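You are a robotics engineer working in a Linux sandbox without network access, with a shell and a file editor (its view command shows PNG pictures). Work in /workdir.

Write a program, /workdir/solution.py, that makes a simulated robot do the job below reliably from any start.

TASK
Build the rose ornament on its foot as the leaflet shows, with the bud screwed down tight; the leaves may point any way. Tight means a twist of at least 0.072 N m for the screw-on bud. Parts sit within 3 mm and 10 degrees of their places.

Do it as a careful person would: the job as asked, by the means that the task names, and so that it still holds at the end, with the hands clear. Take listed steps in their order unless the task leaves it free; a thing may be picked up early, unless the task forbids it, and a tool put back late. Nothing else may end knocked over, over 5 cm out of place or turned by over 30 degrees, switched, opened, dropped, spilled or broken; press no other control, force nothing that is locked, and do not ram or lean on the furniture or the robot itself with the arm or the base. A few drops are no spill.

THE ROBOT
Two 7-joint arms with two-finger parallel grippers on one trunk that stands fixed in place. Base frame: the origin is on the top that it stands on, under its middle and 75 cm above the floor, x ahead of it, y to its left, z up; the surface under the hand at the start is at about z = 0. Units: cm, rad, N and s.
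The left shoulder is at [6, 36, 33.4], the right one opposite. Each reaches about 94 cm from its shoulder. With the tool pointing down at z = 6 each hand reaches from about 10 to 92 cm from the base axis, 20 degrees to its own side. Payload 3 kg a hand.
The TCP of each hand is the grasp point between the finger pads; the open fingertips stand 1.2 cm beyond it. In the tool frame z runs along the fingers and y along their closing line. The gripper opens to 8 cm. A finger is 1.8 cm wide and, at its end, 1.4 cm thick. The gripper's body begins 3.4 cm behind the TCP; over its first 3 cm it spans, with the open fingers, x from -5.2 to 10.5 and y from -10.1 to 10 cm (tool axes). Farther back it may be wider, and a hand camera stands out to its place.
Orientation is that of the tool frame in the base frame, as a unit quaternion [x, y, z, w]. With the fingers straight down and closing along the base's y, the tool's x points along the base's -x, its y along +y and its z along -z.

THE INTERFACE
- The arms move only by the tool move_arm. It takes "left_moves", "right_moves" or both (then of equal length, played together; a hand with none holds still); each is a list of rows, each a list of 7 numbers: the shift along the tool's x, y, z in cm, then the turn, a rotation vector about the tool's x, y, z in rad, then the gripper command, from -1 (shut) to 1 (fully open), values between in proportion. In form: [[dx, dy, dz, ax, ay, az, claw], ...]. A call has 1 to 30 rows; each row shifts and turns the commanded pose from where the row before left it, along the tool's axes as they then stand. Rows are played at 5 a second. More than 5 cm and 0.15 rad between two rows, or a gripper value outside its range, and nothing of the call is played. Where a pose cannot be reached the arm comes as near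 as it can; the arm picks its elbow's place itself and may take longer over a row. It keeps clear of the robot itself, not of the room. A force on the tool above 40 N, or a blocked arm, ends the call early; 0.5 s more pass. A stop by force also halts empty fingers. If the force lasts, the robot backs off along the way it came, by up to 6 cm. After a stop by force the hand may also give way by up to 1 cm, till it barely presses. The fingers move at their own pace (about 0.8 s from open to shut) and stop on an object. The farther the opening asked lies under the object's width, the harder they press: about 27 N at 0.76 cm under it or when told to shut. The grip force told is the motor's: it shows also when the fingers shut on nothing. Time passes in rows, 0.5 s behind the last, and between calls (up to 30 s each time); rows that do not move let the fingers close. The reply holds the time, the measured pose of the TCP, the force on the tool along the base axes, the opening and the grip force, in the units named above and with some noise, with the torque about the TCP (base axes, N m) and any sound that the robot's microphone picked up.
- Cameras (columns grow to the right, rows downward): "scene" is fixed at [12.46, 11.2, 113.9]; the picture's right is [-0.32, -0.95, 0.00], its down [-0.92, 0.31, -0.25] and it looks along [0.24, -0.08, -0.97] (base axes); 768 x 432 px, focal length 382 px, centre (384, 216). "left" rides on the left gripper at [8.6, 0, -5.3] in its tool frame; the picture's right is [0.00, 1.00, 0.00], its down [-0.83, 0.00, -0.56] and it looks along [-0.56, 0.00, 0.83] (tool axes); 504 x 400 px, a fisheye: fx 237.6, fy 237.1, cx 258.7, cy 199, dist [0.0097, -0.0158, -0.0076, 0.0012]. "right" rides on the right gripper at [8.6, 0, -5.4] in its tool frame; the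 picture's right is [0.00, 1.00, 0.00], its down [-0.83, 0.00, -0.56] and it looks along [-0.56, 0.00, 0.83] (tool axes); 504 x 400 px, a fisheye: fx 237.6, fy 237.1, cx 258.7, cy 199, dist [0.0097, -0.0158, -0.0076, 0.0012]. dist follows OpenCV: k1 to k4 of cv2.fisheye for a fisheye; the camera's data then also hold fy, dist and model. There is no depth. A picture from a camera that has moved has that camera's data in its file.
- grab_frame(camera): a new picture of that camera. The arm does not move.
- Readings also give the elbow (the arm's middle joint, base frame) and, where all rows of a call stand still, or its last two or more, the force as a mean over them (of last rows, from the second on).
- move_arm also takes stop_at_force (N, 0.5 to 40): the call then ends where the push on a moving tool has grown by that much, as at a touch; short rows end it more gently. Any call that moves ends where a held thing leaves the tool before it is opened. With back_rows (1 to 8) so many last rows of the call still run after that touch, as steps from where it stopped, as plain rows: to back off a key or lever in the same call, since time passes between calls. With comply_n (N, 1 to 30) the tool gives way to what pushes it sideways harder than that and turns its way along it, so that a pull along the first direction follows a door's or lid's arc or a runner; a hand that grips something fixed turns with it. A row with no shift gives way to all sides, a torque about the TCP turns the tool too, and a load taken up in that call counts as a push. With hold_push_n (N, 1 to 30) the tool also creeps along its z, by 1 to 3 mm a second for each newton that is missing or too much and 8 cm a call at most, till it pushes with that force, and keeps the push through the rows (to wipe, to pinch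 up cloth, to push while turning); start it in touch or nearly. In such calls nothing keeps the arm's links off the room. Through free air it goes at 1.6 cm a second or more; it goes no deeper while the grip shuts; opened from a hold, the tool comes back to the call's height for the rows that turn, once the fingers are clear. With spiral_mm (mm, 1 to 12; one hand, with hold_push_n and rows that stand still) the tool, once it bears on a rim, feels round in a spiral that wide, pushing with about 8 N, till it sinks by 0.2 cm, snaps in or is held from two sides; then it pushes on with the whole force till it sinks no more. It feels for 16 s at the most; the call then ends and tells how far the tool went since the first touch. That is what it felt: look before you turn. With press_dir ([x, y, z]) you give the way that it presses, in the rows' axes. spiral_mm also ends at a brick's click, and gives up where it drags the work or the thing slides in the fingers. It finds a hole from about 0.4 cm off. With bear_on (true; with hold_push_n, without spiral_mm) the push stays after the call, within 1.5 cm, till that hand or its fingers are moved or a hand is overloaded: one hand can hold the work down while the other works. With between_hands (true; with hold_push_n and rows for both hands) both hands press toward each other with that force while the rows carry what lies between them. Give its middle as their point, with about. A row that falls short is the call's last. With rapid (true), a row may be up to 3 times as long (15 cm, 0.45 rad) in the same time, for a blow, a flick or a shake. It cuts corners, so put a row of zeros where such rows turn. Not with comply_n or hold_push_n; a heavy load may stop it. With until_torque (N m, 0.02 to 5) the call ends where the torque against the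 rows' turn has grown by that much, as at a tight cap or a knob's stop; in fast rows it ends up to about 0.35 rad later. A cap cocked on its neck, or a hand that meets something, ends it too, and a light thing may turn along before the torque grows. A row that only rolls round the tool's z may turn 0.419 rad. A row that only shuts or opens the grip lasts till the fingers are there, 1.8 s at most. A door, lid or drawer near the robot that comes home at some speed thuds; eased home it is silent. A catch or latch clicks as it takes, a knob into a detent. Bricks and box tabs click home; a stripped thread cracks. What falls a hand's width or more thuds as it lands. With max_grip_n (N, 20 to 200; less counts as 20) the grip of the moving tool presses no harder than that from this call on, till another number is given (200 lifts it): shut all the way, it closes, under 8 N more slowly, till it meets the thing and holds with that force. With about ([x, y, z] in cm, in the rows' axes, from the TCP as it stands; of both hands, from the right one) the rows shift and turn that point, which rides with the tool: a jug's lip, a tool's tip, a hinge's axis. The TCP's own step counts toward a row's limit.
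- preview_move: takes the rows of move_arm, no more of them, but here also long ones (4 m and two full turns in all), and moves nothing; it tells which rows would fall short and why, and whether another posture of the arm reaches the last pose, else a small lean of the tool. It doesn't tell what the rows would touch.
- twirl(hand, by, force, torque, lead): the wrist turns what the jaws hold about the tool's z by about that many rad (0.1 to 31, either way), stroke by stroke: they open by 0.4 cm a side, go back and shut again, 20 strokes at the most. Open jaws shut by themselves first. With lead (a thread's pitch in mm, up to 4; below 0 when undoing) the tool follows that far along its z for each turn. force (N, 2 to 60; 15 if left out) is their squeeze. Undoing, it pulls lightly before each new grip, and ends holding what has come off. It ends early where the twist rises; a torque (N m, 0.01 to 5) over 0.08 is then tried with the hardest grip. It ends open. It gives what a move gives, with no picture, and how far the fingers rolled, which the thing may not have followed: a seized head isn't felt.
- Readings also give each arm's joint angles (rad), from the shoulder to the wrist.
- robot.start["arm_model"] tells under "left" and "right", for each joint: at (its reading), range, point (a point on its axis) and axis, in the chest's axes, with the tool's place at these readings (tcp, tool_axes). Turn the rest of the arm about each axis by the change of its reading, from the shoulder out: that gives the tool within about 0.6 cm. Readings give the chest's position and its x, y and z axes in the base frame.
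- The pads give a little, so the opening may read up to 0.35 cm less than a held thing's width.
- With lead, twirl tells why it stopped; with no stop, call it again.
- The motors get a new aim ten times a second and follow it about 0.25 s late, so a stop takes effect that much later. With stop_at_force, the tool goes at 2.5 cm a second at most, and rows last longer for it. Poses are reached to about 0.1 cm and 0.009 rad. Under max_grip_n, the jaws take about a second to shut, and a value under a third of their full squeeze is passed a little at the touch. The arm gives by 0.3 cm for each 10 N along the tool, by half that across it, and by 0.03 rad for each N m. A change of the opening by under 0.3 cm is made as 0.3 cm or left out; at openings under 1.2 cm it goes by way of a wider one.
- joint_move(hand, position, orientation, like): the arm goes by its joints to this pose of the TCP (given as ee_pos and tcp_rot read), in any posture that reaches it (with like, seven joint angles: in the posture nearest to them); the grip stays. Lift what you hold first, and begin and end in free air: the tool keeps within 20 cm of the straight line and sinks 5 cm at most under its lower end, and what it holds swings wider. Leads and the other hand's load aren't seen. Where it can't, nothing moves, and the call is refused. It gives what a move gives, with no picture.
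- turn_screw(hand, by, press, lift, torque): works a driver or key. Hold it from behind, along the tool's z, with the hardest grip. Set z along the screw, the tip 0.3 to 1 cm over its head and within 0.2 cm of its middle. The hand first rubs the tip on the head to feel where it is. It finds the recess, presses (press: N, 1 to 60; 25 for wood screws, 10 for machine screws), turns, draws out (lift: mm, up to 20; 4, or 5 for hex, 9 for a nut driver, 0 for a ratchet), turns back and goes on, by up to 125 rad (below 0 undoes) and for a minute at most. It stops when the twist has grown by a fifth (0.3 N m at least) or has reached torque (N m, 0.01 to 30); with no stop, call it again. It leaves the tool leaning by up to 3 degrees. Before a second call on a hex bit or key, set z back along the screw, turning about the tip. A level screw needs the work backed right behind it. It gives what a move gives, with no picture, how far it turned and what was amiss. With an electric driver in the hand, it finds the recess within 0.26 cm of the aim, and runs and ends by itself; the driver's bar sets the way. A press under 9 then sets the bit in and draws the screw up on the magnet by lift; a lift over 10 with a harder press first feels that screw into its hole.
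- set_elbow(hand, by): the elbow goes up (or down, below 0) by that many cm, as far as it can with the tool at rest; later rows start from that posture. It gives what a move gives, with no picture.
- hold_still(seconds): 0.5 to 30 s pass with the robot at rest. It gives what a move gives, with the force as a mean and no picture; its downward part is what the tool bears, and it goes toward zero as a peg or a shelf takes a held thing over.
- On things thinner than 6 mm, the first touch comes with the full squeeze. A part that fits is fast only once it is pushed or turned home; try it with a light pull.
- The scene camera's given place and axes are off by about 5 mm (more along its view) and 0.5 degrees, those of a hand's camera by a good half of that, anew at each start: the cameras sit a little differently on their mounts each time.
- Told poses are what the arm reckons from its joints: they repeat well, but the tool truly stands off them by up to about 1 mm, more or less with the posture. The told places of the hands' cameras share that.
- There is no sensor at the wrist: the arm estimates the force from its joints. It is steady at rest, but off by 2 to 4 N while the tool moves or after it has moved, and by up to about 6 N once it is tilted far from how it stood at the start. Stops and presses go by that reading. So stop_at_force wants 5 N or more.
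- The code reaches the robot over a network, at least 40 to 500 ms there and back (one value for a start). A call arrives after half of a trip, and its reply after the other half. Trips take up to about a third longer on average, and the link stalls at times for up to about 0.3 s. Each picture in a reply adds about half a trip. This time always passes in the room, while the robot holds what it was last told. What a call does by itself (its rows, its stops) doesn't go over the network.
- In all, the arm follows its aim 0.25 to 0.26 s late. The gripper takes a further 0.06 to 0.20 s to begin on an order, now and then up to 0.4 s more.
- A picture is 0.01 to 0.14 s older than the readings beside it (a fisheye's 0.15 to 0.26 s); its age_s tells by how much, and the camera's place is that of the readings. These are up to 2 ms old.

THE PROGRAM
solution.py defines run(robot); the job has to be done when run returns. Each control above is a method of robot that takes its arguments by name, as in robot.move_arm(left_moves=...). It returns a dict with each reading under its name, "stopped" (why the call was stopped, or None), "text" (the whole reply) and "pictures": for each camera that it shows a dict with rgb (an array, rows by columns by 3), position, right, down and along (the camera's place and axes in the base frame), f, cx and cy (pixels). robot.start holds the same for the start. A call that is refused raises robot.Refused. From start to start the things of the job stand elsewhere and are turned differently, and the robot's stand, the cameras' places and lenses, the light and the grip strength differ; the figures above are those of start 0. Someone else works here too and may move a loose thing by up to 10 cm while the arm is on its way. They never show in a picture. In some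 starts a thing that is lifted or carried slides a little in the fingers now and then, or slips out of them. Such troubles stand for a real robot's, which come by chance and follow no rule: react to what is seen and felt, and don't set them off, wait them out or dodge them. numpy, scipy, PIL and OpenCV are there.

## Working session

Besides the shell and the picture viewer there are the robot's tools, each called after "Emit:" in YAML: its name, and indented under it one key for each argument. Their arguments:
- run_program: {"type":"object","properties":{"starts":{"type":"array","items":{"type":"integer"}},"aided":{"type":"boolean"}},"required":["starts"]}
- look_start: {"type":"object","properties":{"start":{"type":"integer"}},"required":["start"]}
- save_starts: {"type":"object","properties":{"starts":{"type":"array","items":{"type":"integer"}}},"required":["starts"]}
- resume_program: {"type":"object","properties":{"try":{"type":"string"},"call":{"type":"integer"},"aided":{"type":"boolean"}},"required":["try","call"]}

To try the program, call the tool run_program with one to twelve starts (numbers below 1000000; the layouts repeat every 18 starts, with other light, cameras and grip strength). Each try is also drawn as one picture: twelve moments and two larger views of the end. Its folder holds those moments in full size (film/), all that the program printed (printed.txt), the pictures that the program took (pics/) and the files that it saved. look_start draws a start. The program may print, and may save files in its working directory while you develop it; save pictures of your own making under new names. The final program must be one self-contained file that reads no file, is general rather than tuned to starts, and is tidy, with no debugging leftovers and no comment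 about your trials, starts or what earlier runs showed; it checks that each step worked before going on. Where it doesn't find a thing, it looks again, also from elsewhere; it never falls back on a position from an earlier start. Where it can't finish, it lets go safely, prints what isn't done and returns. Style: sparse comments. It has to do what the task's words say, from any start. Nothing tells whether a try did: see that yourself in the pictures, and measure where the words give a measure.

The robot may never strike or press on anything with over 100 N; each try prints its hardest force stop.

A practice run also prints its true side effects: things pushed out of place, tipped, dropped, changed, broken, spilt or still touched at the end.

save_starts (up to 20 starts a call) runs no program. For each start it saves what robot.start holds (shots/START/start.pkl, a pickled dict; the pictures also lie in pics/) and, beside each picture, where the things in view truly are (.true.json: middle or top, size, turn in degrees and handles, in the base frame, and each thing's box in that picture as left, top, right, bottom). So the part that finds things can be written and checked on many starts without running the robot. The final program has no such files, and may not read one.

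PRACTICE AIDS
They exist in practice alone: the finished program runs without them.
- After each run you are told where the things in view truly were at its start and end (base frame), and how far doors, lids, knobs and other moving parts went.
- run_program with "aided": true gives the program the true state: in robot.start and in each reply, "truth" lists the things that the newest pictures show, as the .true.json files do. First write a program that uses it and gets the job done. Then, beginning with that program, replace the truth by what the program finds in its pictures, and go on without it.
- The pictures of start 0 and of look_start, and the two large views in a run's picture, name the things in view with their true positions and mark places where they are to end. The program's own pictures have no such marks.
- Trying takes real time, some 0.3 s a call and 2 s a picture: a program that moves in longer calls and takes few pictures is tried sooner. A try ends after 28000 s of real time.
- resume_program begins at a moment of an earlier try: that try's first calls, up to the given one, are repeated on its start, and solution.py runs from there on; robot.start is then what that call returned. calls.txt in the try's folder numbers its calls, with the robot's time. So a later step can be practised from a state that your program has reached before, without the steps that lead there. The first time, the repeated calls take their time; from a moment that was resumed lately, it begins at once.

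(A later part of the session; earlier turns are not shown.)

```bash
cd /workdir && export OMP_NUM_THREADS=1 && cat dv.py rb.py t92.py; python3 t92.py 051_start177 119 120 123 124; cp m0.png m1.png; python3 t92.py 051_start176 124 125 127 128; cat src/c_cam.py
```

```text
import pickle,sys,glob
from lib import *
from PIL import Image
np.set_printoptions(precision=2, suppress=True, linewidth=200)
def load(run):
    run=sorted(glob.glob('runs/*%s'%run))[-1]
    V,F=pickle.load(open(run+'/dev.pkl','rb'))
    for d in V:
        v=View.__new__(View); v.__dict__.update(d['view']); v.smooth=cv2.GaussianBlur(v.rgb.astype(np.float32),(0,0),0.6); v._masks={}; d['view']=v
    if hasattr(V[0]['view'],'told'):
        for h in HANDS:
            vs=[d['view'] for d in V if d['hand']==h]; c=inv(vs[0].tool)@vs[0].told
            for v in vs: v.T=pose(v.told[:3,:3],(v.tool@c)[:3,3])
            m=mount_from_pads(vs[:4])
            for v in vs: v.T=v.T@m
    return V,F
def overlay(view,items,centre=None,half=None,n=380,inner=True):
    if centre is None:
        M=np.array([[-n/400,0,n/2+n/400*252],[0,-n/400,n]]); k=1
    else:
        c=view.project(centre); h=half/np.linalg.norm(centre-view.eye)*view.focal[0]*1.05
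        k=n/(2*h); M=np.array([[-k,0,n/2+k*c[0]],[0,-k,n/2+k*c[1]]])
    im=cv2.warpAffine(view.rgb,M,(n,n),flags=cv2.INTER_CUBIC)
    for sh,T in items:
        idx,px,nr,out,con,w=sh.edges(view,T,inner,[i for i in items if i[0] is not sh])
        for p,o in zip(px@M[:,:2].T+M[:,2],out):
            cv2.circle(im,(int(p[0]*16),int(p[1]*16)),12,(255,255,0) if o else (0,255,255),-1,cv2.LINE_AA,4)
    return im
def sheet(ims,path='m0.png',cols=4):
    ims=list(ims); 
    while len(ims)%cols and len(ims)>cols: ims.append(ims[0]*0)
    Image.fromarray(np.vstack([np.hstack(ims[i:i+cols]) for i in range(0,len(ims),cols)])).save(path)
if __name__=='__main__':
    V,F=load(sys.argv[1]); ims=[]
    for a in sys.argv[2:]:
        if a[0]=='v': ims.append(overlay(V[int(a[1:])]['view'],[])); continue
        who,name,T,ids,sc=F[int(a)]
        sh=SHAPES[name]
        for i in ids:
            if i<0: continue
            if name=='foot': ims.append(overlay(V[i]['view'],[(sh,T),(SHAPES['stem'],T)]))
            else: ims.append(overlay(V[i]['view'],[(sh,T)],middle_of(name,T),sh.radius*1.15+0.7))
    sheet(ims)
from dv import *
from t_plan import Fake
def rebuild(run, layout, k):
    """State of the job after survey number k of that run (parts built as the fits tell)."""
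    V,F=load(run)
    job=Job(Fake(layout)); t=job.table
    idx=[i for i,d in enumerate(V) if d['who'].startswith('survey')]
    groups=np.split(idx,np.flatnonzero(np.diff(idx)>1)+1)
    g=groups[k]; g=g[-8:]
    last=g[-1]
    foot=None
    for who,name,T,ids,sc in F:
        if ids and max(ids)<=last+3 and min(ids)>=0:
            if name=='foot' and 'measure' in who: foot=T
    t.foot=pose(rot(yaw_of(foot)*Z),foot[:3,3]*[1,1,0])
    best={}
    for who,name,T,ids,sc in F:
        if ids and max(ids)<=last and who.startswith('on_stem') and sc>best.get(name,0.6):
            best[name]=sc; t.built[name]=at_height(inv(t.foot)@T,SEAT[name])
    s=Survey([V[i]['view'] for i in g])
    t.loose=s.find([n for n in SEAT if n not in t.built],t.ornament(),[])
    c=s.clutter(t.points()[::3]); bases=np.array([a.shoulder[:2] for a in job.rig.arms.values()])
    t.clutter=c[np.linalg.norm(c[:,None,:2]-bases,axis=-1).min(1)>11]; t.uneven=s.uneven()
    for h in HANDS: job.rig.reading[h+'_joint angles']=list(job.rig.rest(h,0))
    t.refresh()
    return job,V,F,len(groups)
def topmap(job,path='m0.png',extra=()):
    t=job.table; im=np.full((90*6,160*6,3),255,np.uint8)
    def px(p): return (int((80-p[1])*6),int((84-p[0])*6))
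    for p in t.uneven: cv2.circle(im,px(p),2,(220,220,160),-1)
    for p in t.clutter[np.argsort(t.clutter[:,2])]: cv2.circle(im,px(p),3,(int(200-p[2]*6),)*3,-1)
    for p in t.points(): cv2.circle(im,px(p),1,(255,0,0),-1)
    for p in extra: cv2.circle(im,px(p),6,(0,0,255),2)
    Image.fromarray(im).save(path)

def state(run,k):
    d=sorted(glob.glob('runs/*%s'%run))[-1]
    s=pickle.loads(pickle.load(open(d+'/states.pkl','rb'))[k])
    job=Job(Fake(int(d.split('start')[1])%18)); job.table.__dict__.update(s['table']); job.rig.reading.update(s['reading'])
    job.tried,job.rig.load=s['failed'],s['load']
    if isinstance(s['held'],dict): job.held={h:x and Hold(*x[-2:]) for h,x in s['held'].items()}
    job.table.refresh(); return job
def terms(rig,hand,q):
    arm,twin=rig.arms[hand],rig.arms[other(hand)]
    b=arm.balls(np.atleast_2d(q)); r,l=arm.radius,arm.link
    def bt(a,ra,c,rc): return (np.linalg.norm(a[:,:,None]-c[:,None],axis=-1)-ra[:,None]-rc).min()
    tb=twin.balls(rig.joints(other(hand)))
    ob=rig.obstacles.query(b[:,l>=3])[0]-r[l>=3]; i=np.unravel_index(ob.argmin(),ob.shape)[1]
    return 'self %.1f twin %.1f twinbase %.1f mast %.1f table %.1f obst %.1f(link %d r%.1f)'%(bt(b[:,l>=6],r[l>=6],b[:,l<=2],r[l<=2]),bt(b[:,l>=2],r[l>=2],tb[:,twin.link>0],twin.radius[twin.link>0]),bt(b[:,l>=2],r[l>=2],tb[:,twin.link==0],twin.radius[twin.link==0]),bt(b[:,l>=2],r[l>=2],MAST[None],np.full(len(MAST),5.)),(b[:,l>=3,2]-r[l>=3]).min(),ob.min(),l[l>=3][i],r[l>=3][i])
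def why(job,name,T):
    rig,table=job.rig,job.table
    lowest=apply(T,SHAPES[name].points)[:,2].min(); floor=BOARD if lowest>0.5 else 0
    parts,clutter=table.points(without=name)[::2],table.clutter
    C=Counter(); tools=[]; kinds=[]
    for U,g in itertools.product(same_poses(name,T),GRASPS[name]):
        tool=U@g.tool
        if tool[2,2]>-0.5: C['flat']+=1; continue
        back=max(0,floor+0.3-hand_bottom(tool,g.opening))/-tool[2,2]
        if back>(0.75 if g.width>1 else 0.3): C['floor']+=1; continue
        tool=backed(tool,back); near=backed(tool,NEAR)
        way=np.array([tool,backed(tool,NEAR/2),near]+[shifted(P,z*Z) for P in (tool,near) for z in (3,7,12)])
        if hand_gap(way,g.opening,parts).min()<=0.2: C['parts']+=1; continue
        if hand_gap(way[:3],g.opening,clutter).min()+0.5<=0.2: C['clutter']+=1; continue
        tools.append(tool); kinds.append(g.kind)
    print(name,T[:3,3],T[:3,2],dict(C),len(tools),'left')
    if not tools: return
    tools=np.array(tools)
    for h in HANDS:
        near=backed(tools,NEAR); hover=at_height(near,15*np.ones(len(tools)))
        q,f=rig.arms[h].postures(hover)
        passed,good=rig.follow(h,q,[(hover+near)/2,near,tools,at_height(tools,hover[:,2,3])])
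        c1=rig.clearance(h,q,alone=True); c2=rig.clearance(h,passed[:,2],True,True)
        print(' ',h,'ik',f.sum(),'follow',(f&good).sum(),'hover ok',(f&good&(c1>0.5)).sum(),'low ok',(f&good&(c2>0.3)).sum())
        sc=np.where(f&good,np.minimum(c1,c2),-99)
        for i in np.argsort(-sc)[:2]:
            if sc[i]>-99: print('    ',kinds[i],'%.1f %.1f'%(c1[i],c2[i]),terms(rig,h,q[i]))
import sys
from dv import *
V,F=load(sys.argv[1])
sheet([cv2.resize(V[int(i)]['view'].rgb,(504,400)) for i in sys.argv[2:]],cols=3)


def tints(rgb):
    logs = np.log(cv2.GaussianBlur(rgb.astype(np.float32), (0, 0), 0.7) + 3)
    return np.stack([logs[..., 0] - logs[..., 1], logs[..., 2] - logs[..., 1]], -1)


def commonest(values):
    centre = np.median(values, 0)
    for reach in (0.15, 0.08, 0.05, 0.04, 0.04, 0.04):
        apart = np.linalg.norm(values - centre, axis=1)
        centre = values[apart <= max(reach, apart.min())].mean(0)
    return centre


def ramp(values, low, high):
    return np.clip((values - low) / (high - low), 0, 1).astype(np.float32)


def sample(image, pixels):
    pixels = np.asarray(pixels, np.float32)
    flat = pixels.reshape(-1, 2)
    padded = np.zeros((-(-len(flat) // 1024) * 1024 or 1024, 2), np.float32)
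    padded[:len(flat)] = flat
    out = cv2.remap(image, padded.reshape(-1, 1024, 2), None, cv2.INTER_LINEAR, borderMode=cv2.BORDER_REPLICATE)
    return out.reshape((-1,) + image.shape[2:])[:len(flat)].reshape(pixels.shape[:-1] + image.shape[2:])


# A finger as boxes: half its width, then from and to outward of the pad's face, then from and to along the tool.
FINGER = np.array([[0.9, 0.0, 1.45, -0.8, 1.2], [1.0, 0.6, 2.2, -1.8, -0.6], [1.05, 1.2, 2.65, -3.5, -1.6],
                   [1.05, 0.0, 2.65, -4.5, -3.0]])


def finger_boxes(opening):
    boxes = []
    for half, inner, outer, back, front in FINGER:
        boxes.append([[-half, opening / 2 + inner, back], [half, opening / 2 + outer, front]])
        boxes.append([[-half, -opening / 2 - outer, back], [half, -opening / 2 - inner, front]])
    return np.array(boxes)


def told_pose(picture):
    return pose(frame(picture["along"], picture["down"]), picture["position"])


class View:
    """One picture of a hand's fisheye, whose place in the tool's axes is given."""

    def __init__(self, picture, tool, opening, camera, table_tint):
        self.rgb = np.asarray(picture["rgb"])
        self.T = pose(told_pose(picture)[:3, :3], (tool @ camera)[:3, 3])
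        self.tool, self.opening, self.table_tint = tool, opening, table_tint
        self.focal = np.array([picture["f"], picture["fy"]])
        self.middle = np.array([picture["cx"], picture["cy"]])
        self.dist = np.array(picture["dist"])
        self.size = np.array(self.rgb.shape[1::-1])
        self.smooth = cv2.GaussianBlur(self.rgb.astype(np.float32), (0, 0), 0.6)
        self._masks = {}

    @property
    def eye(self):
        return self.T[:3, 3]

    def _spread(self, theta):
        k, t = self.dist, theta * theta
        return 1 + t * (k[0] + t * (k[1] + t * (k[2] + t * k[3])))

    def project(self, points):
        c = (np.asarray(points, float) - self.eye) @ self.T[:3, :3]
        r = np.hypot(c[..., 0], c[..., 1]) + 1e-9
        theta = np.arctan2(r, c[..., 2])
        scale = theta * self._spread(np.minimum(theta, 1.3)) / r
        return self.middle + self.focal * c[..., :2] * scale[..., None]

    def rays(self, pixels):
        d = (np.asarray(pixels, float) - self.middle) / self.focal
        r = np.linalg.norm(d, axis=-1) + 1e-9
        theta = r
        for _ in range(4):
            theta = r / self._spread(theta)
        local = np.concatenate([d * (np.sin(theta) / r)[..., None], np.cos(theta)[..., None]], -1)
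        return local @ self.T[:3, :3].T

    def on_level(self, pixels, z):
        rays = self.rays(pixels)
        return self.eye + rays * ((z - self.eye[2]) / np.minimum(rays[..., 2], -1e-3))[..., None]

    def framed(self, pixels):
        inside = ((pixels > 3) & (pixels < self.size - 4)).all(-1)
        return inside & (np.linalg.norm(pixels - self.middle, axis=-1) < 0.99 * self.focal[0])

    def sees(self, points, margin=0.12):
        """Which points are in the picture and not behind the camera's own hand."""
        back = inv(self.tool)
        eye, local = apply(back, [self.eye])[0], apply(back, points)
        boxes = np.concatenate([finger_boxes(self.opening), [[[-3.2, -10.3, -12], [2.2, 10.3, -3.6]]]])
        way = local - eye
        way[np.abs(way) < 1e-9] = 1e-9
        a = (boxes[:, 0] - margin - eye) / way[:, None]
        b = (boxes[:, 1] + margin - eye) / way[:, None]
        enter, leave = np.minimum(a, b).max(-1), np.maximum(a, b).min(-1)
        return self.framed(self.project(points)) & ~((enter < leave) & (enter < 1) & (leave > 0)).any(1)

    def mask(self, colour):
        """How much each pixel has the named colour, judged against the table's own."""
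        if not self._masks:
            red, blue = np.moveaxis(tints(self.rgb) - self.table_tint, -1, 0)
            purple, pale = 0.8 * red + 0.6 * blue, 0.8 * blue - 0.6 * red
            lit = ramp(self.smooth.max(-1), 10, 22)
            plain = ramp(-np.abs(purple), -0.13, -0.08)
            pink = ramp(blue + 0.33 * red, 0.12, 0.21) * ramp(red, 0.06, 0.16) * lit
            self._masks = {"green": ramp(-purple, 0.13, 0.29) * lit,
                           "pink": pink,
                           "crimson": pink * ramp(purple, 0.3, 0.6),
                           "white": plain * ramp(pale, 0.05, 0.13) * ramp(self.smooth.max(-1), 50, 70),
                           "wood": plain * ramp(-pale, -0.07, -0.03) * lit}
        return self._masks[colour]

    def open_pixels(self):
        """One where the picture shows the room and not the camera's own hand."""
        pixels = np.stack(np.meshgrid(*(np.arange(1.5, n, 4) for n in self.size)), -1)
        seen = self.sees(self.eye + 30 * self.rays(pixels.reshape(-1, 2)), 0.35).reshape(pixels.shape[:2])
        return cv2.resize(cv2.erode(seen.astype(np.float32), np.ones((3, 3))), tuple(map(int, self.size)))

    def depth_of(self, points):
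        """How far off the nearest of the points is in each pixel; zero where there is none."""
        image, far = np.zeros(self.rgb.shape[:2], np.float32), np.linalg.norm(points - self.eye, axis=1)
        for pixel, d in sorted(zip(self.project(points), far), key=second, reverse=True):
            cv2.circle(image, tuple(map(int, pixel.round())), int(3.5 + 0.4 * self.focal[0] / d), float(d), -1)
        return image
```

View /workdir/m1.png

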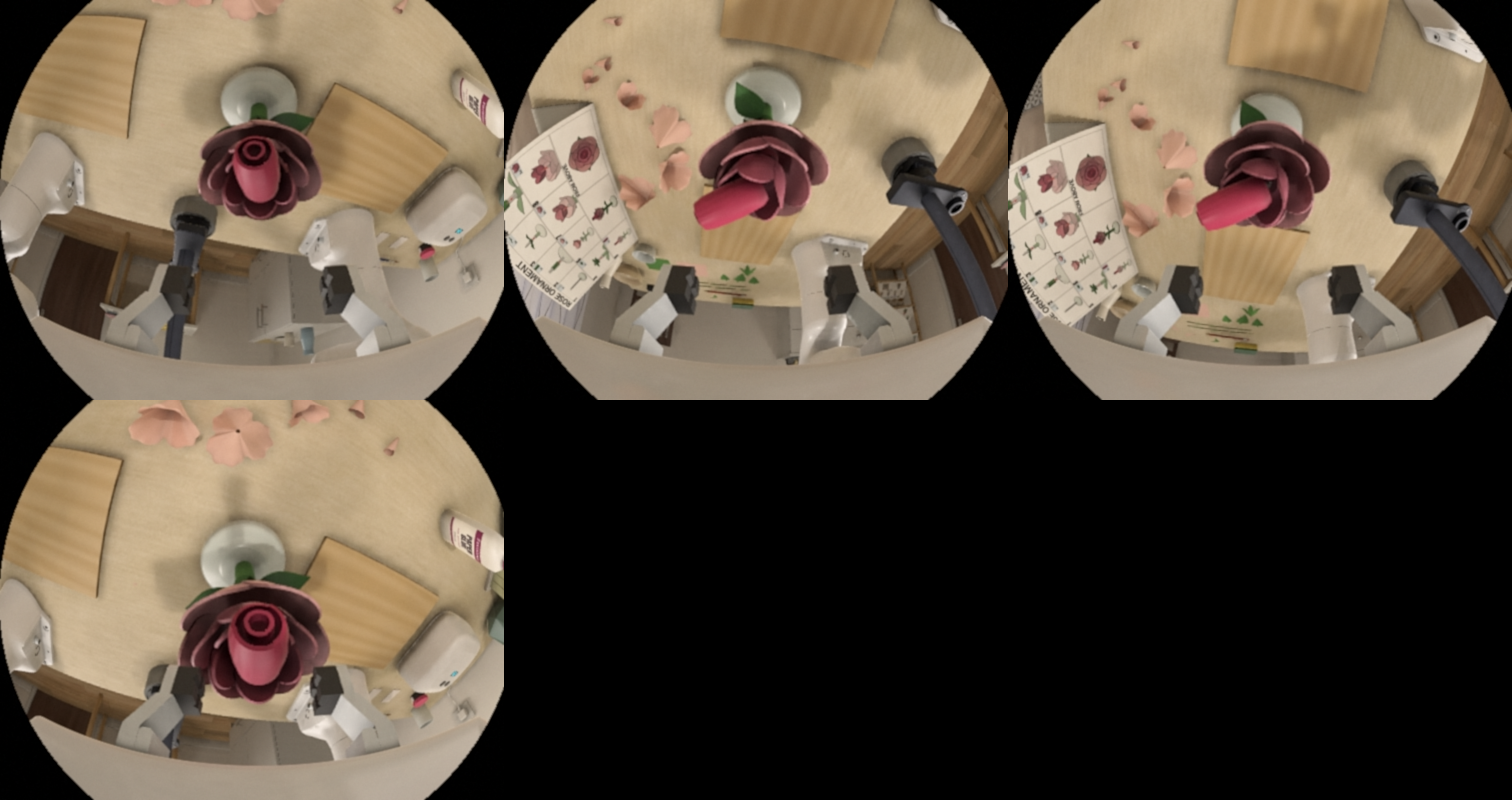

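```bash
cd /workdir && for s in 178 174; do echo "=== $s"; awk '/^DROP bud/{p=1} p' runs/051_start$s/log.txt | grep -v "fit_ornament\|YAW\|search<\|on_stem<locate" | cut -c1-220 | head -40; done; echo; grep -n "^Trouble\|^stand\|^DROP" runs/051_start183/log.txt
```

```text
=== 178
DROP bud [ 0.65  0.09 21.58]
Trouble: dropped
recover []  t=1111 call 550 cpu 250
on_stem ['bud']  t=1112 call 551 cpu 250
ONSTEM bud askew truth [ 2.45  0.44 19.4 ] 48
The bud lies askew on the ornament.
take_off ['bud']  t=0 call 569 cpu 262
shift ['bud']  t=0 call 569 cpu 262
plan_shift ['bud']  t=0 call 569 cpu 262
  -> left (2.4, 130) rest [33.87 36.54  1.89] axis [-0.59 -0.81  0.  ]
take bud: left kind (2.4, 130) sweep 0.0/0.00 lift [0. 0. 8.] q [ 1.13 -0.42  0.    2.57 -0.04  0.93  1.27]
   fit#217 confirm<grip bud v[114] 0.74 moved 0.05/0.2 err [-0.15  0.01 -0.12] tilt 133/48
  call 579 move_arm play<line<feel<grip [24.23 -1.4  20.18] F[1.0, 0.2, -0.2] M[0.04, 0.01, 0.03] w5.04 stopped in row 11 (left hand): the force on the tool changed by as much as was asked; the commanded pose now l []
  call 580 move_arm play<line<feel<grip [24.18 -1.34 20.06] F[1.4, 0.8, 0.8] M[0.05, 0.09, -0.04] w5.04 stopped in row 2 (left hand): the force on the tool changed by as much as was asked; the commanded pose now li []
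  call 581 move_arm play<jaws<grip<take [24.23 -1.46 20.17] F[0.6, -1.5, 1.5] M[-0.17, -0.17, -0.02] w3.12  []
  call 591 move_arm play<line<feel<set_down [32.66 34.76  2.75] F[1.1, -0.6, -2.2] M[-0.06, 0.29, 0.02] w3.1 stopped in row 6 (left hand): the force on the tool changed by as much as was asked; the commanded pose now li 
  call 592 move_arm play<line<feel<set_down [32.7  34.77  2.59] F[1.5, -1.2, -0.4] M[-0.03, 0.31, -0.01] w3.1 stopped in row 2 (left hand): the force on the tool changed by as much as was asked; the commanded pose now li
on_stem ['small cup']  t=1220 call 594 cpu 310
ONSTEM small cup absent truth [ 8.75 34.44  3.4 ] 80
survey []  t=0 call 613 cpu 342
add ['small cup']  t=0 call 656 cpu 368
   fit#282 best_rest<inspect small cup v[132, 133] 0.81 moved 0.85/24.9 err [ 0.02 -0.09  0.1 ] tilt 81/80 dyaw 15
   fit#283 best_rest<inspect small cup v[132, 133] 0.81 moved 0.12/1.5 err [ 0.02 -0.09  0.09] tilt 81/80 dyaw 15
   fit#284 best_rest<inspect small cup v[132, 133] 0.81 moved 0.80/23.2 err [ 0.03 -0.09  0.09] tilt 81/80 dyaw 15
   fit#285 best_rest<inspect small cup v[132, 133] 0.51 moved 0.42/24.2 err [ 0.35  0.35 -0.84] tilt 4/80 dyaw -13
   fit#286 best_rest<inspect small cup v[132, 133] 0.54 moved 0.40/6.4 err [ 0.31  0.33 -0.86] tilt 4/80 dyaw -8
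   fit#287 best_rest<inspect small cup v[132, 133] 0.57 moved 0.43/17.6 err [ 0.36  0.36 -0.88] tilt 4/80 dyaw -6
   fit#288 best_rest<inspect small cup v[132, 133] 0.51 moved 0.36/14.7 err [0.2  0.35 0.76] tilt 161/80 dyaw -10
   fit#289 best_rest<inspect small cup v[132, 133] 0.61 moved 0.57/10.8 err [0.18 0.31 0.68] tilt 161/80 dyaw 3
   fit#290 best_rest<inspect small cup v[132, 133] 0.67 moved 0.66/17.2 err [0.17 0.31 0.66] tilt 162/80 dyaw 15
shift ['small cup']  t=0 call 667 cpu 371
plan_shift ['small cup']  t=0 call 667 cpu 371
plan_drag ['small cup']  t=0 call 667 cpu 371
Trouble: there is no way to get at the small cup
recover []  t=0 call 667 cpu 371
survey []  t=1390 call 668 cpu 371
add ['small cup']  t=0 call 702 cpu 391
   fit#334 best_rest<inspect small cup v[141, 142] 0.56 moved 0.38/28.5 err [ 0.29  0.35 -0.81] tilt 5/80 dyaw -8
   fit#335 best_rest<inspect small cup v[141, 142] 0.57 moved 0.44/6.9 err [ 0.26  0.33 -0.85] tilt 5/80 dyaw -7
   fit#336 best_rest<inspect small cup v[141, 142] 0.56 moved 0.52/19.2 err [ 0.22  0.33 -0.9 ] tilt 4/80 dyaw -6
=== 174
DROP bud [ 1.57  0.19 21.78]
Trouble: dropped
recover []  t=1156 call 586 cpu 228
on_stem ['bud']  t=1158 call 587 cpu 228
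ONSTEM bud askew truth [-2.41 -0.72 19.3 ] 72
The bud lies askew on the ornament.
take_off ['bud']  t=0 call 605 cpu 240
shift ['bud']  t=0 call 605 cpu 240
plan_shift ['bud']  t=0 call 605 cpu 240
  -> right (4.5, 70) rest [44.5  31.92  1.66] axis [-0.79 -0.61 -0.  ]
take bud: right kind (4.5, 70) sweep 0.0/0.00 lift [0. 0. 8.] q [ 1.17 -0.51  0.    2.64 -0.04  0.98  1.33]
   fit#217 confirm<grip bud v[112] 0.00 moved 0.00/0.0 err [-0.04  0.07  0.02] tilt 72/72
Trouble: the bud has been moved
recover []  t=0 call 610 cpu 264
on_stem ['bud']  t=1236 call 612 cpu 264
ONSTEM bud askew truth [-2.41 -0.72 19.3 ] 72
The bud lies askew on the ornament.
take_off ['bud']  t=0 call 628 cpu 277
shift ['bud']  t=0 call 628 cpu 277
plan_shift ['bud']  t=0 call 628 cpu 277
  -> left (2.4, 130) rest [40.06 32.48  2.18] axis [ 0.61 -0.79  0.  ]
take bud: left kind (2.4, 130) sweep 0.0/0.00 lift [0. 0. 8.] q [ 1.33 -0.43  0.    2.61 -0.47  0.98 -1.73]
   fit#243 confirm<grip bud v[118] 0.69 moved 0.04/0.1 err [ 0.18  0.01 -0.06] tilt 109/72
  call 639 move_arm play<jaws<grip<take [22.19 -1.09 19.7 ] F[-5.1, 4.8, 7.0] M[0.03, -0.1, -0.15] w3.46  []
Trouble: the bud does not sit in the hand as it should
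recover []  t=0 call 643 cpu 297
  call 646 move_arm play<line<feel<set_down [22.14 -1.18 20.05] F[-2.7, 1.4, 1.3] M[0.12, -0.18, -0.28] w3.17 stopped in row 9 (left hand): the force on the tool changed by as much as was asked; the commanded pose now li
  call 647 move_arm play<line<feel<set_down [22.14 -1.16 20.05] F[-2.8, 1.8, 2.4] M[0.0, -0.08, -0.35] w3.17 stopped in row 2 (left hand): the force on the tool changed by as much as was asked; the commanded pose now li 
  call 649 move_arm play<line<go<leave [20.13 -1.35 18.62] F[-4.6, 2.9, 5.0] M[0.09, -0.46, -0.12] w5.33 stopped in row 5 (left hand): the force on the tool passed its limit at 63 N (the readings are from after the  []
Trouble: the left hand did not get there: stopped in row 5 (left hand): the force on the tool passed its limit at 63 N (the readings are from after the stop); the commanded pose is now the measured one
recover []  t=1334 call 649 cpu 297
on_stem ['bud']  t=1336 call 650 cpu 297
ONSTEM bud askew truth [-2.01 -0.42 19.2 ] 78
The bud lies askew on the ornament.
take_off ['bud']  t=0 call 668 cpu 309
shift ['bud']  t=0 call 668 cpu 309
plan_shift ['bud']  t=0 call 668 cpu 309
  -> left sweep rest [45.07 30.72  1.61] axis [-0.97 -0.23  0.  ]
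take bud: left kind sweep sweep 0.1/0.05 lift [0. 0. 8.] q [ 1.06 -0.35 -0.01  2.49  0.27  1.11 -2.04]
   fit#269 confirm<grip bud v[125] 0.54 moved 0.09/0.8 err [ 0.27  0.09 -0.03] tilt 103/78

74:DROP large cup [ 0.93 -0.28 20.63]
76:Trouble: dropped
178:DROP medium cup [ 0.19 -1.08 19.09]
179:Trouble: dropped
242:DROP small cup [-0.37  0.76 21.48]
243:Trouble: dropped
258:DROP bud [ 0.9   0.05 21.52]
259:Trouble: dropped
308:stand ['right']  t=1071 call 569 cpu 263
373:Trouble: the bud does not go on the stud
438:stand ['right']  t=1419 call 844 cpu 302
```

```bash
cd /workdir && sed -n 295,445p runs/051_start183/log.txt | grep -v "on_stem<locate\|search<" | cut -c1-200 | sed 's/stopped in row \([0-9]*\).*/stop row \1/' | head -120
```

```text
  call 514 move_arm play<jaws<grip<take [26.33  3.09 19.43] F[-0.4, 1.0, 1.7] M[-0.21, -0.19, 0.06] w3.07  []
on_stem ['small cup']  t=999 call 526 cpu 256
   fit#205 fit_ornament<foot_shift foot v[102] 0.74 moved 0.07/0.0 err [-0.05  0.12 -0.  ] tilt 0/0 dyaw -1
   fit#207 fit_ornament<foot_shift foot v[103] 0.65 moved 0.06/0.0 err [-0.14  0.2  -0.  ] tilt 0/0 dyaw -1
ONSTEM small cup built truth [ 0.01 -0.14 17.1 ] 0
add ['bud']  t=0 call 533 cpu 258
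   fit#209 best_rest<inspect bud v[104, 105] 0.77 moved 0.43/4.0 err [-0.03 -0.14  0.03] tilt 88/89
take bud: right kind (4.5, 70) sweep 0.0/0.00 lift [0.   0.   9.46] q [ 1.11  0.71 -0.02  1.58 -0.35  0.65  1.04]
   fit#210 confirm<grip bud v[106] 0.53 moved 0.15/1.9 err [-0.05 -0.1   0.03] tilt 88/89
  call 560 move_arm play<jaws<grip<take [42.86 29.32  1.73] F[-0.4, -0.3, -0.2] M[-0.05, -0.05, 0.0] w3.02  []
   fit#211 fit_ornament<foot_shift foot v[108] 0.60 moved 0.07/0.0 err [-0.05  0.1  -0.  ] tilt 0/0 dyaw -1
stand ['right']  t=1071 call 569 cpu 263
  call 571 move_arm play<line<feel<stand [21.73  1.57 22.03] F[0.0, -1.3, 0.0] M[-0.06, -0.03, -0.11] w3.02 stop row 5
  call 572 move_arm play<line<feel<stand [21.73  1.57 22.03] F[0.2, -0.5, -0.2] M[-0.09, -0.07, -0.12] w3.02 stop row 3
  call 577 move_arm play<line<feel<stand [22.09  1.2  22.03] F[-0.9, 0.3, 1.5] M[-0.18, -0.06, -0.12] w3.02 stop row 6
  call 578 move_arm play<line<feel<stand [22.08  1.24 22.03] F[-1.0, -2.1, 0.9] M[0.02, -0.06, -0.22] w3.02 stop row 3
  call 583 move_arm play<line<feel<stand [22.07  1.38 22.05] F[-1.6, -1.9, 0.8] M[0.01, -0.08, -0.03] w3.02 stop row 5
  call 584 move_arm play<line<feel<stand [22.09  1.39 22.04] F[-1.7, -1.2, 1.1] M[-0.05, -0.13, -0.02] w3.02 stop row 3
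  call 589 move_arm play<line<feel<stand [22.07  1.2  22.08] F[-1.3, -1.8, -0.8] M[-0.14, -0.03, -0.15] w3.02 stop row 5
  call 590 move_arm play<line<feel<stand [22.13  1.22 22.06] F[0.2, 0.1, 0.2] M[-0.21, 0.01, -0.19] w3.02 stop row 2
  call 595 move_arm play<line<feel<stand [22.21  1.43 22.07] F[-1.8, -1.6, 1.1] M[0.01, -0.24, -0.02] w3.02 stop row 5
  call 596 move_arm play<line<feel<stand [22.21  1.43 22.05] F[-1.6, -2.2, 0.5] M[-0.01, -0.2, -0.06] w3.02 stop row 3
  call 601 move_arm play<line<feel<stand [21.96  1.3  22.07] F[0.4, -2.0, 0.2] M[0.05, -0.13, -0.31] w3.02 stop row 6
  call 602 move_arm play<line<feel<stand [21.95  1.29 22.07] F[-0.1, -1.7, 1.2] M[0.06, -0.16, -0.22] w3.02 stop row 3
  call 607 move_arm play<line<feel<stand [22.26  1.17 22.08] F[-1.8, -2.9, 0.5] M[0.04, -0.22, -0.18] w3.02 stop row 5
  call 608 move_arm play<line<feel<stand [22.27  1.17 22.07] F[-0.7, -2.7, 0.2] M[0.03, -0.11, -0.22] w3.02 stop row 3
  call 613 move_arm play<line<feel<stand [22.    1.54 22.07] F[-2.2, -0.5, -0.3] M[0.03, -0.1, -0.01] w3.02 stop row 6
  call 614 move_arm play<line<feel<stand [22.01  1.56 22.05] F[-2.1, 0.7, 0.1] M[-0.05, -0.19, 0.0] w3.02 stop row 3
  call 619 move_arm play<line<feel<stand [21.87  0.95 22.02] F[-1.1, -2.0, 1.0] M[0.02, -0.15, -0.18] w3.02 stop row 3
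  call 620 move_arm play<line<feel<stand [21.88  0.96 22.02] F[-1.8, -1.5, -0.1] M[-0.13, -0.11, -0.07] w3.02 stop row 3
  call 625 move_arm play<line<feel<stand [22.29  1.36 22.02] F[-0.3, -1.7, -0.1] M[-0.11, -0.01, -0.13] w3.02 stop row 4
  call 626 move_arm play<line<feel<stand [22.3   1.36 22.02] F[0.0, -1.4, -0.2] M[-0.03, 0.03, -0.18] w3.02 stop row 2
  call 631 move_arm play<line<feel<stand [21.68  1.29 22.01] F[-0.7, -1.3, 2.7] M[0.04, -0.24, -0.19] w3.02 stop row 4
  call 632 move_arm play<line<feel<stand [21.68  1.29 22.  ] F[0.6, -2.3, 2.6] M[0.06, -0.21, -0.26] w3.02 stop row 3
  call 637 move_arm play<line<feel<stand [22.1   0.89 22.01] F[-3.5, -1.1, 1.2] M[-0.05, -0.22, 0.23] w3.02 stop row 4
  call 638 move_arm play<line<feel<stand [22.1   0.9  22.01] F[-2.5, -0.8, 0.9] M[-0.01, -0.2, 0.16] w3.02 stop row 2
  call 643 move_arm play<line<feel<stand [22.09  1.58 22.02] F[-1.9, -1.7, 0.8] M[-0.01, -0.21, -0.03] w3.02 stop row 4
  call 644 move_arm play<line<feel<stand [22.1   1.6  22.02] F[-1.3, -0.2, 0.7] M[-0.03, -0.22, 0.07] w3.02 stop row 3
  call 649 move_arm play<line<feel<stand [21.73  1.   22.03] F[-1.5, -1.8, 0.9] M[0.14, -0.19, -0.12] w3.02 stop row 5
  call 650 move_arm play<line<feel<stand [21.72  1.01 22.02] F[-1.2, -0.8, 1.4] M[0.11, -0.18, -0.13] w3.02 stop row 2
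  call 655 move_arm play<line<feel<stand [22.33  1.12 22.01] F[-0.8, -2.1, -0.5] M[0.02, -0.28, -0.23] w3.02 stop row 4
  call 656 move_arm play<line<feel<stand [22.34  1.13 22.01] F[-1.6, -3.0, -0.8] M[0.06, -0.19, -0.15] w3.02 stop row 2
  call 661 move_arm play<line<feel<stand [21.73  1.57 21.99] F[-0.8, -1.6, 0.3] M[0.01, -0.04, -0.22] w3.02 stop row 5
  call 662 move_arm play<line<feel<stand [21.73  1.58 21.99] F[-0.7, -2.9, 0.1] M[0.01, -0.01, -0.23] w3.02 stop row 3
  call 667 move_arm play<line<feel<stand [21.94  0.82 22.01] F[-2.0, -1.5, 2.3] M[-0.07, -0.36, -0.07] w3.02 stop row 4
  call 668 move_arm play<line<feel<stand [21.94  0.83 22.01] F[-2.2, -2.8, 1.5] M[0.0, -0.28, -0.08] w3.02 stop row 3
  call 673 move_arm play<line<feel<stand [22.26  1.45 21.99] F[-1.7, -1.8, -0.1] M[0.06, -0.1, -0.02] w3.02 stop row 5
  call 674 move_arm play<line<feel<stand [22.27  1.46 21.99] F[-1.3, -2.4, 1.1] M[0.13, -0.16, -0.15] w3.02 stop row 3
  call 679 move_arm play<line<feel<stand [21.57  1.23 22.02] F[-2.2, -2.3, 1.3] M[0.03, -0.15, -0.08] w3.02 stop row 5
  call 680 move_arm play<line<feel<stand [21.58  1.22 22.02] F[-0.6, -2.4, 1.8] M[0.13, -0.03, -0.24] w3.02 stop row 3
  call 685 move_arm play<line<feel<stand [22.24  0.97 22.01] F[0.2, -0.5, 1.3] M[0.08, 0.01, -0.15] w3.02 stop row 4
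  call 686 move_arm play<line<feel<stand [22.26  0.98 22.01] F[-0.6, 0.2, 0.8] M[0.0, -0.14, -0.04] w3.02 stop row 3
  call 691 move_arm play<line<feel<stand [21.92  1.64 21.97] F[-0.6, -1.9, -0.6] M[-0.11, -0.07, -0.14] w3.02 stop row 5
  call 692 move_arm play<line<feel<stand [21.92  1.65 21.97] F[-0.5, -1.7, -0.4] M[-0.07, -0.04, -0.13] w3.02 stop row 2
  call 697 move_arm play<line<feel<stand [21.64  0.86 22.03] F[0.1, -0.9, 1.0] M[-0.09, -0.1, -0.09] w3.02 stop row 5
  call 698 move_arm play<line<feel<stand [21.66  0.84 22.03] F[-0.2, -2.4, 0.4] M[-0.05, -0.07, -0.18] w3.02 stop row 3
  call 703 move_arm play<line<feel<stand [22.44  1.23 21.99] F[-2.7, -2.1, 0.6] M[0.11, -0.17, -0.06] w3.02 stop row 5
  call 704 move_arm play<line<feel<stand [22.45  1.24 21.99] F[-2.7, -2.8, 0.8] M[0.16, -0.24, -0.04] w3.02 stop row 2
  call 709 move_arm play<line<feel<stand [21.53  1.49 22.  ] F[-2.3, -0.7, 0.6] M[-0.09, -0.12, 0.15] w3.02 stop row 5
  call 710 move_arm play<line<feel<stand [21.58  1.57 22.  ] F[-2.0, -2.1, -0.2] M[0.02, -0.12, 0.01] w3.02 stop row 2
  call 715 move_arm play<line<feel<stand [22.08  0.65 22.  ] F[0.1, -3.5, 0.2] M[-0.04, -0.15, -0.43] w3.02 stop row 5
  call 716 move_arm play<line<feel<stand [22.07  0.7  21.99] F[-1.6, -2.5, -1.0] M[0.05, -0.1, -0.21] w3.02 stop row 2
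  call 721 move_arm play<line<feel<stand [22.18  1.67 21.97] F[0.2, -2.1, 0.2] M[-0.08, 0.02, -0.35] w3.02 stop row 5
  call 722 move_arm play<line<feel<stand [22.19  1.68 21.97] F[0.4, -3.0, 0.4] M[0.04, -0.05, -0.46] w3.02 stop row 2
  call 727 move_arm play<line<feel<stand [21.51  1.01 22.02] F[-0.8, -1.4, 0.6] M[-0.09, -0.2, -0.09] w3.02 stop row 5
  call 728 move_arm play<line<feel<stand [21.51  1.02 22.02] F[-0.5, -0.6, 0.3] M[-0.13, -0.16, 0.05] w3.02 stop row 2
  call 733 move_arm play<line<feel<stand [22.46  1.04 22.01] F[-0.5, -1.6, 0.1] M[-0.07, -0.07, -0.2] w3.02 stop row 5
  call 734 move_arm play<line<feel<stand [22.45  1.05 22.01] F[0.0, -0.9, 0.2] M[-0.06, -0.08, -0.12] w3.02 stop row 2
  call 739 move_arm play<line<feel<stand [21.79  1.71 21.99] F[-0.2, -2.6, 0.2] M[-0.01, -0.12, -0.19] w3.02 stop row 4
  call 740 move_arm play<line<feel<stand [21.8   1.72 21.99] F[-0.4, -2.7, 0.2] M[0.0, -0.14, -0.17] w3.02 stop row 2
  call 745 move_arm play<line<feel<stand [21.8   0.76 21.99] F[-0.4, -2.6, -0.8] M[0.0, -0.03, -0.2] w3.02 stop row 5
  call 746 move_arm play<line<feel<stand [21.77  0.71 21.98] F[-1.2, -1.5, -0.1] M[-0.07, 0.0, -0.15] w3.02 stop row 2
  call 751 move_arm play<line<feel<stand [22.46  1.47 21.97] F[-2.6, -0.4, -1.1] M[-0.14, -0.06, 0.0] w3.02 stop row 5
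  call 752 move_arm play<line<feel<stand [22.46  1.47 21.97] F[-2.4, -1.0, -0.9] M[-0.12, -0.05, -0.02] w3.02 stop row 2
  call 757 move_arm play<line<feel<stand [21.45  1.38 21.97] F[0.5, -1.6, -0.3] M[-0.18, 0.11, -0.15] w3.02 stop row 6
  call 758 move_arm play<line<feel<stand [21.43  1.36 21.97] F[0.2, -2.4, -0.1] M[-0.21, -0.06, -0.19] w3.02 stop row 2
Trouble: the bud does not go on the stud
recover []  t=0 call 761 cpu 268
survey []  t=1272 call 769 cpu 268
   fit#212 fit_ornament<find_foot foot v[142, 145, 141, 144] 0.65 moved 0.08/0.0 err [-0.14 -0.04  0.  ] tilt 0/0 dyaw -1
   fit#213 fit_ornament<find_foot foot v[142, 145, 141, 144] 0.46 moved 0.08/0.0 err [-0.17  0.05  0.  ] tilt 0/0 dyaw 11
   fit#214 fit_ornament<find_foot foot v[142, 145, 141, 144] 0.37 moved 0.07/0.0 err [-0.16  0.06  0.  ] tilt 0/0 dyaw 23
   fit#215 fit_ornament<find_foot foot v[142, 145, 141, 144] 0.34 moved 0.08/0.0 err [-0.17  0.01  0.  ] tilt 0/0 dyaw 35
   fit#216 fit_ornament<find_foot foot v[142, 145, 141, 144] 0.38 moved 0.09/0.0 err [-0.17 -0.02 -0.  ] tilt 0/0 dyaw -25
   fit#217 fit_ornament<find_foot foot v[142, 145, 141, 144] 0.46 moved 0.11/0.0 err [-0.18 -0.05  0.  ] tilt 0/0 dyaw -13
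   fit#218 fit_ornament<find_foot foot v[142, 145, 141, 144] 0.65 moved 0.22/0.0 err [-0.15 -0.04  0.  ] tilt 0/0 dyaw -1
   fit#219 fit_ornament<find_foot foot v[142, 145, 141, 144] 0.45 moved 0.21/0.0 err [-0.22 -0.    0.  ] tilt 0/0 dyaw 11
   fit#220 fit_ornament<find_foot foot v[142, 145, 141, 144] 0.36 moved 0.15/0.0 err [-0.26 -0.06 -0.  ] tilt 0/0 dyaw 23
   fit#221 fit_ornament<find_foot foot v[142, 145, 141, 144] 0.34 moved 0.09/0.0 err [-0.28 -0.11 -0.  ] tilt 0/0 dyaw 35
   fit#222 fit_ornament<find_foot foot v[142, 145, 141, 144] 0.38 moved 0.09/0.0 err [-0.26 -0.12 -0.  ] tilt 0/0 dyaw -25
   fit#223 fit_ornament<find_foot foot v[142, 145, 141, 144] 0.45 moved 0.11/0.0 err [-0.23 -0.12  0.  ] tilt 0/0 dyaw -13
   fit#224 fit_ornament<find_foot foot v[145, 146, 144, 141] 0.07 moved 0.15/0.0 err [-20.42 -31.09   0.  ] tilt 0/0 dyaw -1
   fit#225 fit_ornament<find_foot foot v[145, 146, 144, 141] 0.07 moved 0.37/0.0 err [-20.67 -31.05  -0.  ] tilt 0/0 dyaw 11
   fit#226 fit_ornament<find_foot foot v[145, 146, 144, 141] 0.06 moved 0.27/0.0 err [-20.56 -31.05  -0.  ] tilt 0/0 dyaw 23
   fit#227 fit_ornament<find_foot foot v[145, 146, 144, 141] 0.06 moved 0.63/0.0 err [-20.92 -30.87  -0.  ] tilt 0/0 dyaw 35
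   fit#228 fit_ornament<find_foot foot v[145, 146, 144, 141] 0.06 moved 0.25/0.0 err [-20.5  -31.15  -0.  ] tilt 0/0 dyaw -25
   fit#229 fit_ornament<find_foot foot v[145, 146, 144, 141] 0.07 moved 0.32/0.0 err [-20.61 -31.08   0.  ] tilt 0/0 dyaw -13
   fit#230 fit_ornament<find_foot foot v[145, 146, 144, 141] 0.05 moved 0.57/0.0 err [-21.2  -33.93   0.  ] tilt 0/0 dyaw -1
   fit#231 fit_ornament<find_foot foot v[145, 146, 144, 141] 0.06 moved 0.31/0.0 err [-20.84 -33.92   0.  ] tilt 0/0 dyaw 11
   fit#232 fit_ornament<find_foot foot v[145, 146, 144, 141] 0.06 moved 0.21/0.0 err [-20.67 -33.99   0.  ] tilt 0/0 dyaw 23
   fit#233 fit_ornament<find_foot foot v[145, 146, 144, 141] 0.06 moved 0.57/0.0 err [-21.15 -33.85   0.  ] tilt 0/0 dyaw 35
   fit#234 fit_ornament<find_foot foot v[145, 146, 144, 141] 0.05 moved 0.57/0.0 err [-21.19 -33.9    0.  ] tilt 0/0 dyaw -25
   fit#235 fit_ornament<find_foot foot v[145, 146, 144, 141] 0.05 moved 0.46/0.0 err [-20.98 -33.83   0.  ] tilt 0/0 dyaw -13
   fit#236 fit_ornament<find_foot foot v[145, 146, 144, 141] 0.07 moved 0.12/0.0 err [-17.6  -32.65   0.  ] tilt 0/0 dyaw -1
   fit#237 fit_ornament<find_foot foot v[145, 146, 144, 141] 0.08 moved 0.07/0.0 err [-17.57 -32.63   0.  ] tilt 0/0 dyaw 11
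   fit#238 fit_ornament<find_foot foot v[145, 146, 144, 141] 0.07 moved 0.03/0.0 err [-17.51 -32.57  -0.  ] tilt 0/0 dyaw 23
   fit#239 fit_ornament<find_foot foot v[145, 146, 144, 141] 0.05 moved 0.26/0.0 err [-17.76 -32.63   0.  ] tilt 0/0 dyaw 35
   fit#240 fit_ornament<find_foot foot v[145, 146, 144, 141] 0.05 moved 0.19/0.0 err [-17.68 -32.66  -0.  ] tilt 0/0 dyaw -25
   fit#241 fit_ornament<find_foot foot v[145, 146, 144, 141] 0.07 moved 0.18/0.0 err [-17.68 -32.6   -0.  ] tilt 0/0 dyaw -13
   fit#242 fit_ornament<find_foot foot v[146, 145, 144, 143] 0.09 moved 1.01/0.0 err [ -2.63 -52.1   -0.  ] tilt 0/0 dyaw -1
   fit#243 fit_ornament<find_foot foot v[146, 145, 144, 143] 0.08 moved 0.97/0.0 err [ -2.68 -52.09  -0.  ] tilt 0/0 dyaw 11
   fit#244 fit_ornament<find_foot foot v[146, 145, 144, 143] 0.07 moved 0.28/0.0 err [ -3.23 -52.67   0.  ] tilt 0/0 dyaw 23
   fit#245 fit_ornament<find_foot foot v[146, 145, 144, 143] 0.08 moved 0.65/0.0 err [ -2.98 -52.2    0.  ] tilt 0/0 dyaw 35
   fit#246 fit_ornament<find_foot foot v[146, 145, 144, 143] 0.08 moved 0.76/0.0 err [ -2.89 -52.15   0.  ] tilt 0/0 dyaw -25
   fit#247 fit_ornament<find_foot foot v[146, 145, 144, 143] 0.08 moved 1.00/0.0 err [ -2.61 -52.14   0.  ] tilt 0/0 dyaw -13
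   fit#248 fit_ornament<find_foot foot v[146, 145, 144, 143] 0.06 moved 0.89/0.0 err [  7.   -53.33  -0.  ] tilt 0/0 dyaw -1
   fit#249 fit_ornament<find_foot foot v[146, 145, 144, 143] 0.05 moved 0.94/0.0 err [  6.98 -51.79  -0.  ] tilt 0/0 dyaw 11
   fit#250 fit_ornament<find_foot foot v[146, 145, 144, 143] 0.04 moved 0.92/0.0 err [  7.03 -51.85  -0.  ] tilt 0/0 dyaw 23
   fit#251 fit_ornament<find_foot foot v[146, 145, 144, 143] 0.04 moved 1.03/0.0 err [  6.98 -51.69  -0.  ] tilt 0/0 dyaw 35
   fit#252 fit_ornament<find_foot foot v[146, 145, 144, 143] 0.05 moved 0.59/0.0 err [  6.98 -52.94   0.  ] tilt 0/0 dyaw -25
```

```bash
cd /workdir && export OMP_NUM_THREADS=1; sed -n 415,460p runs/051_start183/log.txt | grep -v "on_stem<locate\|search<\|find_foot" | cut -c1-200 | sed 's/stopped in row \([0-9]*\).*/stop row \1/'; cat t90.py; python3 t92.py 051_start183 104 105 106 108 109 112
```

```text
   fit#260 fit_ornament<measure_foot foot v[147, 148, 149] 0.63 moved 0.06/0.0 err [-0.1  -0.01 -0.  ] tilt 0/0 dyaw -1
   fit#261 fit_ornament<measure_foot foot v[147, 148, 149] 0.64 moved 0.04/0.4 err [-0.05 -0.01 -0.  ] tilt 0/0 dyaw -1
   fit#262 fit_ornament<measure_foot foot v[147, 148, 149] 0.51 moved 0.04/7.7 err [-0.07 -0.02 -0.  ] tilt 0/0 dyaw 3
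   fit#263 fit_ornament<measure_foot foot v[147, 148, 149] 0.37 moved 0.04/0.9 err [-0.07 -0.03 -0.  ] tilt 0/0 dyaw 22
   fit#264 fit_ornament<measure_foot foot v[147, 148, 149] 0.42 moved 0.03/1.3 err [-0.07 -0.02 -0.  ] tilt 0/0 dyaw 34
   fit#265 fit_ornament<measure_foot foot v[147, 148, 149] 0.40 moved 0.05/0.7 err [-0.05 -0.01 -0.  ] tilt 0/0 dyaw -24
   fit#266 fit_ornament<measure_foot foot v[147, 148, 149] 0.56 moved 0.04/9.4 err [-0.06 -0.01 -0.  ] tilt 0/0 dyaw -4
add ['bud']  t=0 call 809 cpu 299
   fit#267 best_rest<inspect bud v[150, 151] 0.84 moved 0.28/5.5 err [0.13 0.06 0.03] tilt 92/89
   fit#268 inspect<add bud v[150, 151] 0.79 moved 0.13/0.0 err [-0.14 -0.01  0.03] tilt 88/89
take bud: right kind (4.6, -45) sweep 0.0/0.00 lift [ 0.    0.   21.63] q [ 1.14  0.46 -0.    1.77 -1.03  0.6  -1.56]
   fit#269 confirm<grip bud v[152] 0.60 moved 0.14/0.4 err [-0.12 -0.13  0.03] tilt 88/89
  call 835 move_arm play<jaws<grip<take [42.49 29.24  1.83] F[0.1, -1.0, -1.6] M[-0.04, -0.2, 0.09] w3.02  []
   fit#270 fit_ornament<foot_shift foot v[154] 0.71 moved 0.21/0.0 err [-0.25  0.08 -0.  ] tilt 0/0 dyaw -1
stand ['right']  t=1419 call 844 cpu 302
  call 846 move_arm play<line<feel<stand [22.44  1.02 22.35] F[-0.2, -0.8, 1.0] M[-0.01, -0.19, -0.03] w3.02 stop row 5
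  call 847 move_arm play<line<feel<stand [22.43  1.02 22.35] F[-0.2, -1.0, 1.0] M[-0.09, -0.15, -0.06] w3.02 stop row 3
  call 852 move_arm play<line<feel<stand [22.01  1.25 21.93] F[-1.6, -2.7, 0.6] M[0.06, -0.27, 0.01] w3.02 stop row 7
  call 853 move_arm play<line<feel<stand [22.01  1.25 21.93] F[-1.0, -3.3, 0.6] M[0.12, -0.19, -0.05] w3.02 stop row 2
on_stem ['bud']  t=1433 call 855 cpu 303
   fit#271 fit_ornament<foot_shift foot v[156] 0.58 moved 0.14/0.0 err [-0.25  0.15 -0.  ] tilt 0/0 dyaw -1
ONSTEM bud built truth [ 0.11 -0.12 20.1 ] 0
screw []  t=0 call 858 cpu 304
   fit#274 fit_ornament<foot_shift foot v[157] 0.64 moved 0.05/0.0 err [-0.09  0.08 -0.  ] tilt 0/0 dyaw -1
  call 865 twirl screw<step<run<run [22.    1.   21.65] F[-2.5, -0.4, 3.3] M[0.06, -0.33, -0.13] w4.73  ['fingers rolled: 12.235']
  call 866 twirl screw<step<run<run [21.89  1.   21.36] F[0.2, -1.6, -0.6] M[0.14, -0.12, -0.01] w4.7  ['fingers rolled: 13.09']
  call 867 twirl screw<step<run<run [21.91  1.   21.14] F[-1.0, 0.3, -0.6] M[-0.07, -0.27, -0.02] w4.7  ['fingers rolled: 10.507']
  call 868 twirl screw<step<run<run [21.91  0.99 21.13] F[-1.8, 0.5, 1.7] M[-0.03, -0.32, 0.08] w4.7  ['fingers rolled: 0.663']
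  YAW -24.2 true foot -24.0 cup -24.0 rel 91.0 scores [0.63 0.62 0.62 0.62 0.61 0.49 0.46 0.45 0.44 0.43 0.39 0.39] cpu 2.8
  call 874 move_arm play<jaws<tighten<screw [21.89  1.01 21.35] F[-0.8, -1.9, 0.1] M[0.19, -0.27, -0.03] w3.02  []
  YAW -24.4 true foot -24.0 cup -24.0 rel 77.0 scores [0.64 0.64 0.64 0.56 0.52 0.46 0.42 0.41 0.39 0.39 0.37 0.35] cpu 2.8
  call 881 move_arm play<jaws<tighten<screw [21.83  1.06 21.4 ] F[1.1, 0.1, -0.5] M[-0.08, -0.09, 0.09] w3.0  []
  YAW -24.3 true foot -24.0 cup -24.0 rel 63.0 scores [0.65 0.65 0.65 0.65 0.63 0.52 0.47 0.45 0.42 0.4  0.38 0.36] cpu 2.9
  call 888 move_arm play<jaws<tighten<screw [21.85  1.   21.47] F[1.9, 0.3, 0.7] M[-0.14, 0.04, -0.03] w3.02  []
  YAW -24.8 true foot -24.0 cup -24.0 rel 50.0 scores [0.66 0.66 0.66 0.65 0.61 0.49 0.47 0.43 0.4  0.39 0.37 0.34] cpu 2.8
import sys
from dv import *
V,F=load(sys.argv[1]); name=sys.argv[2]
for i in map(int,sys.argv[3:]):
    d=V[i]; t=d['truth'][name]; v=d['view']
    print(i,d['who'],'tool',v.tool[:3,3],'z',v.tool[:3,2],'y',v.tool[:3,1],'truth',t['centre'],t['tilt'],t['yaw'],'in tool',apply(inv(v.tool),np.array([t['centre']],float))[0], 'foot',d['truth']['foot']['centre'])
```

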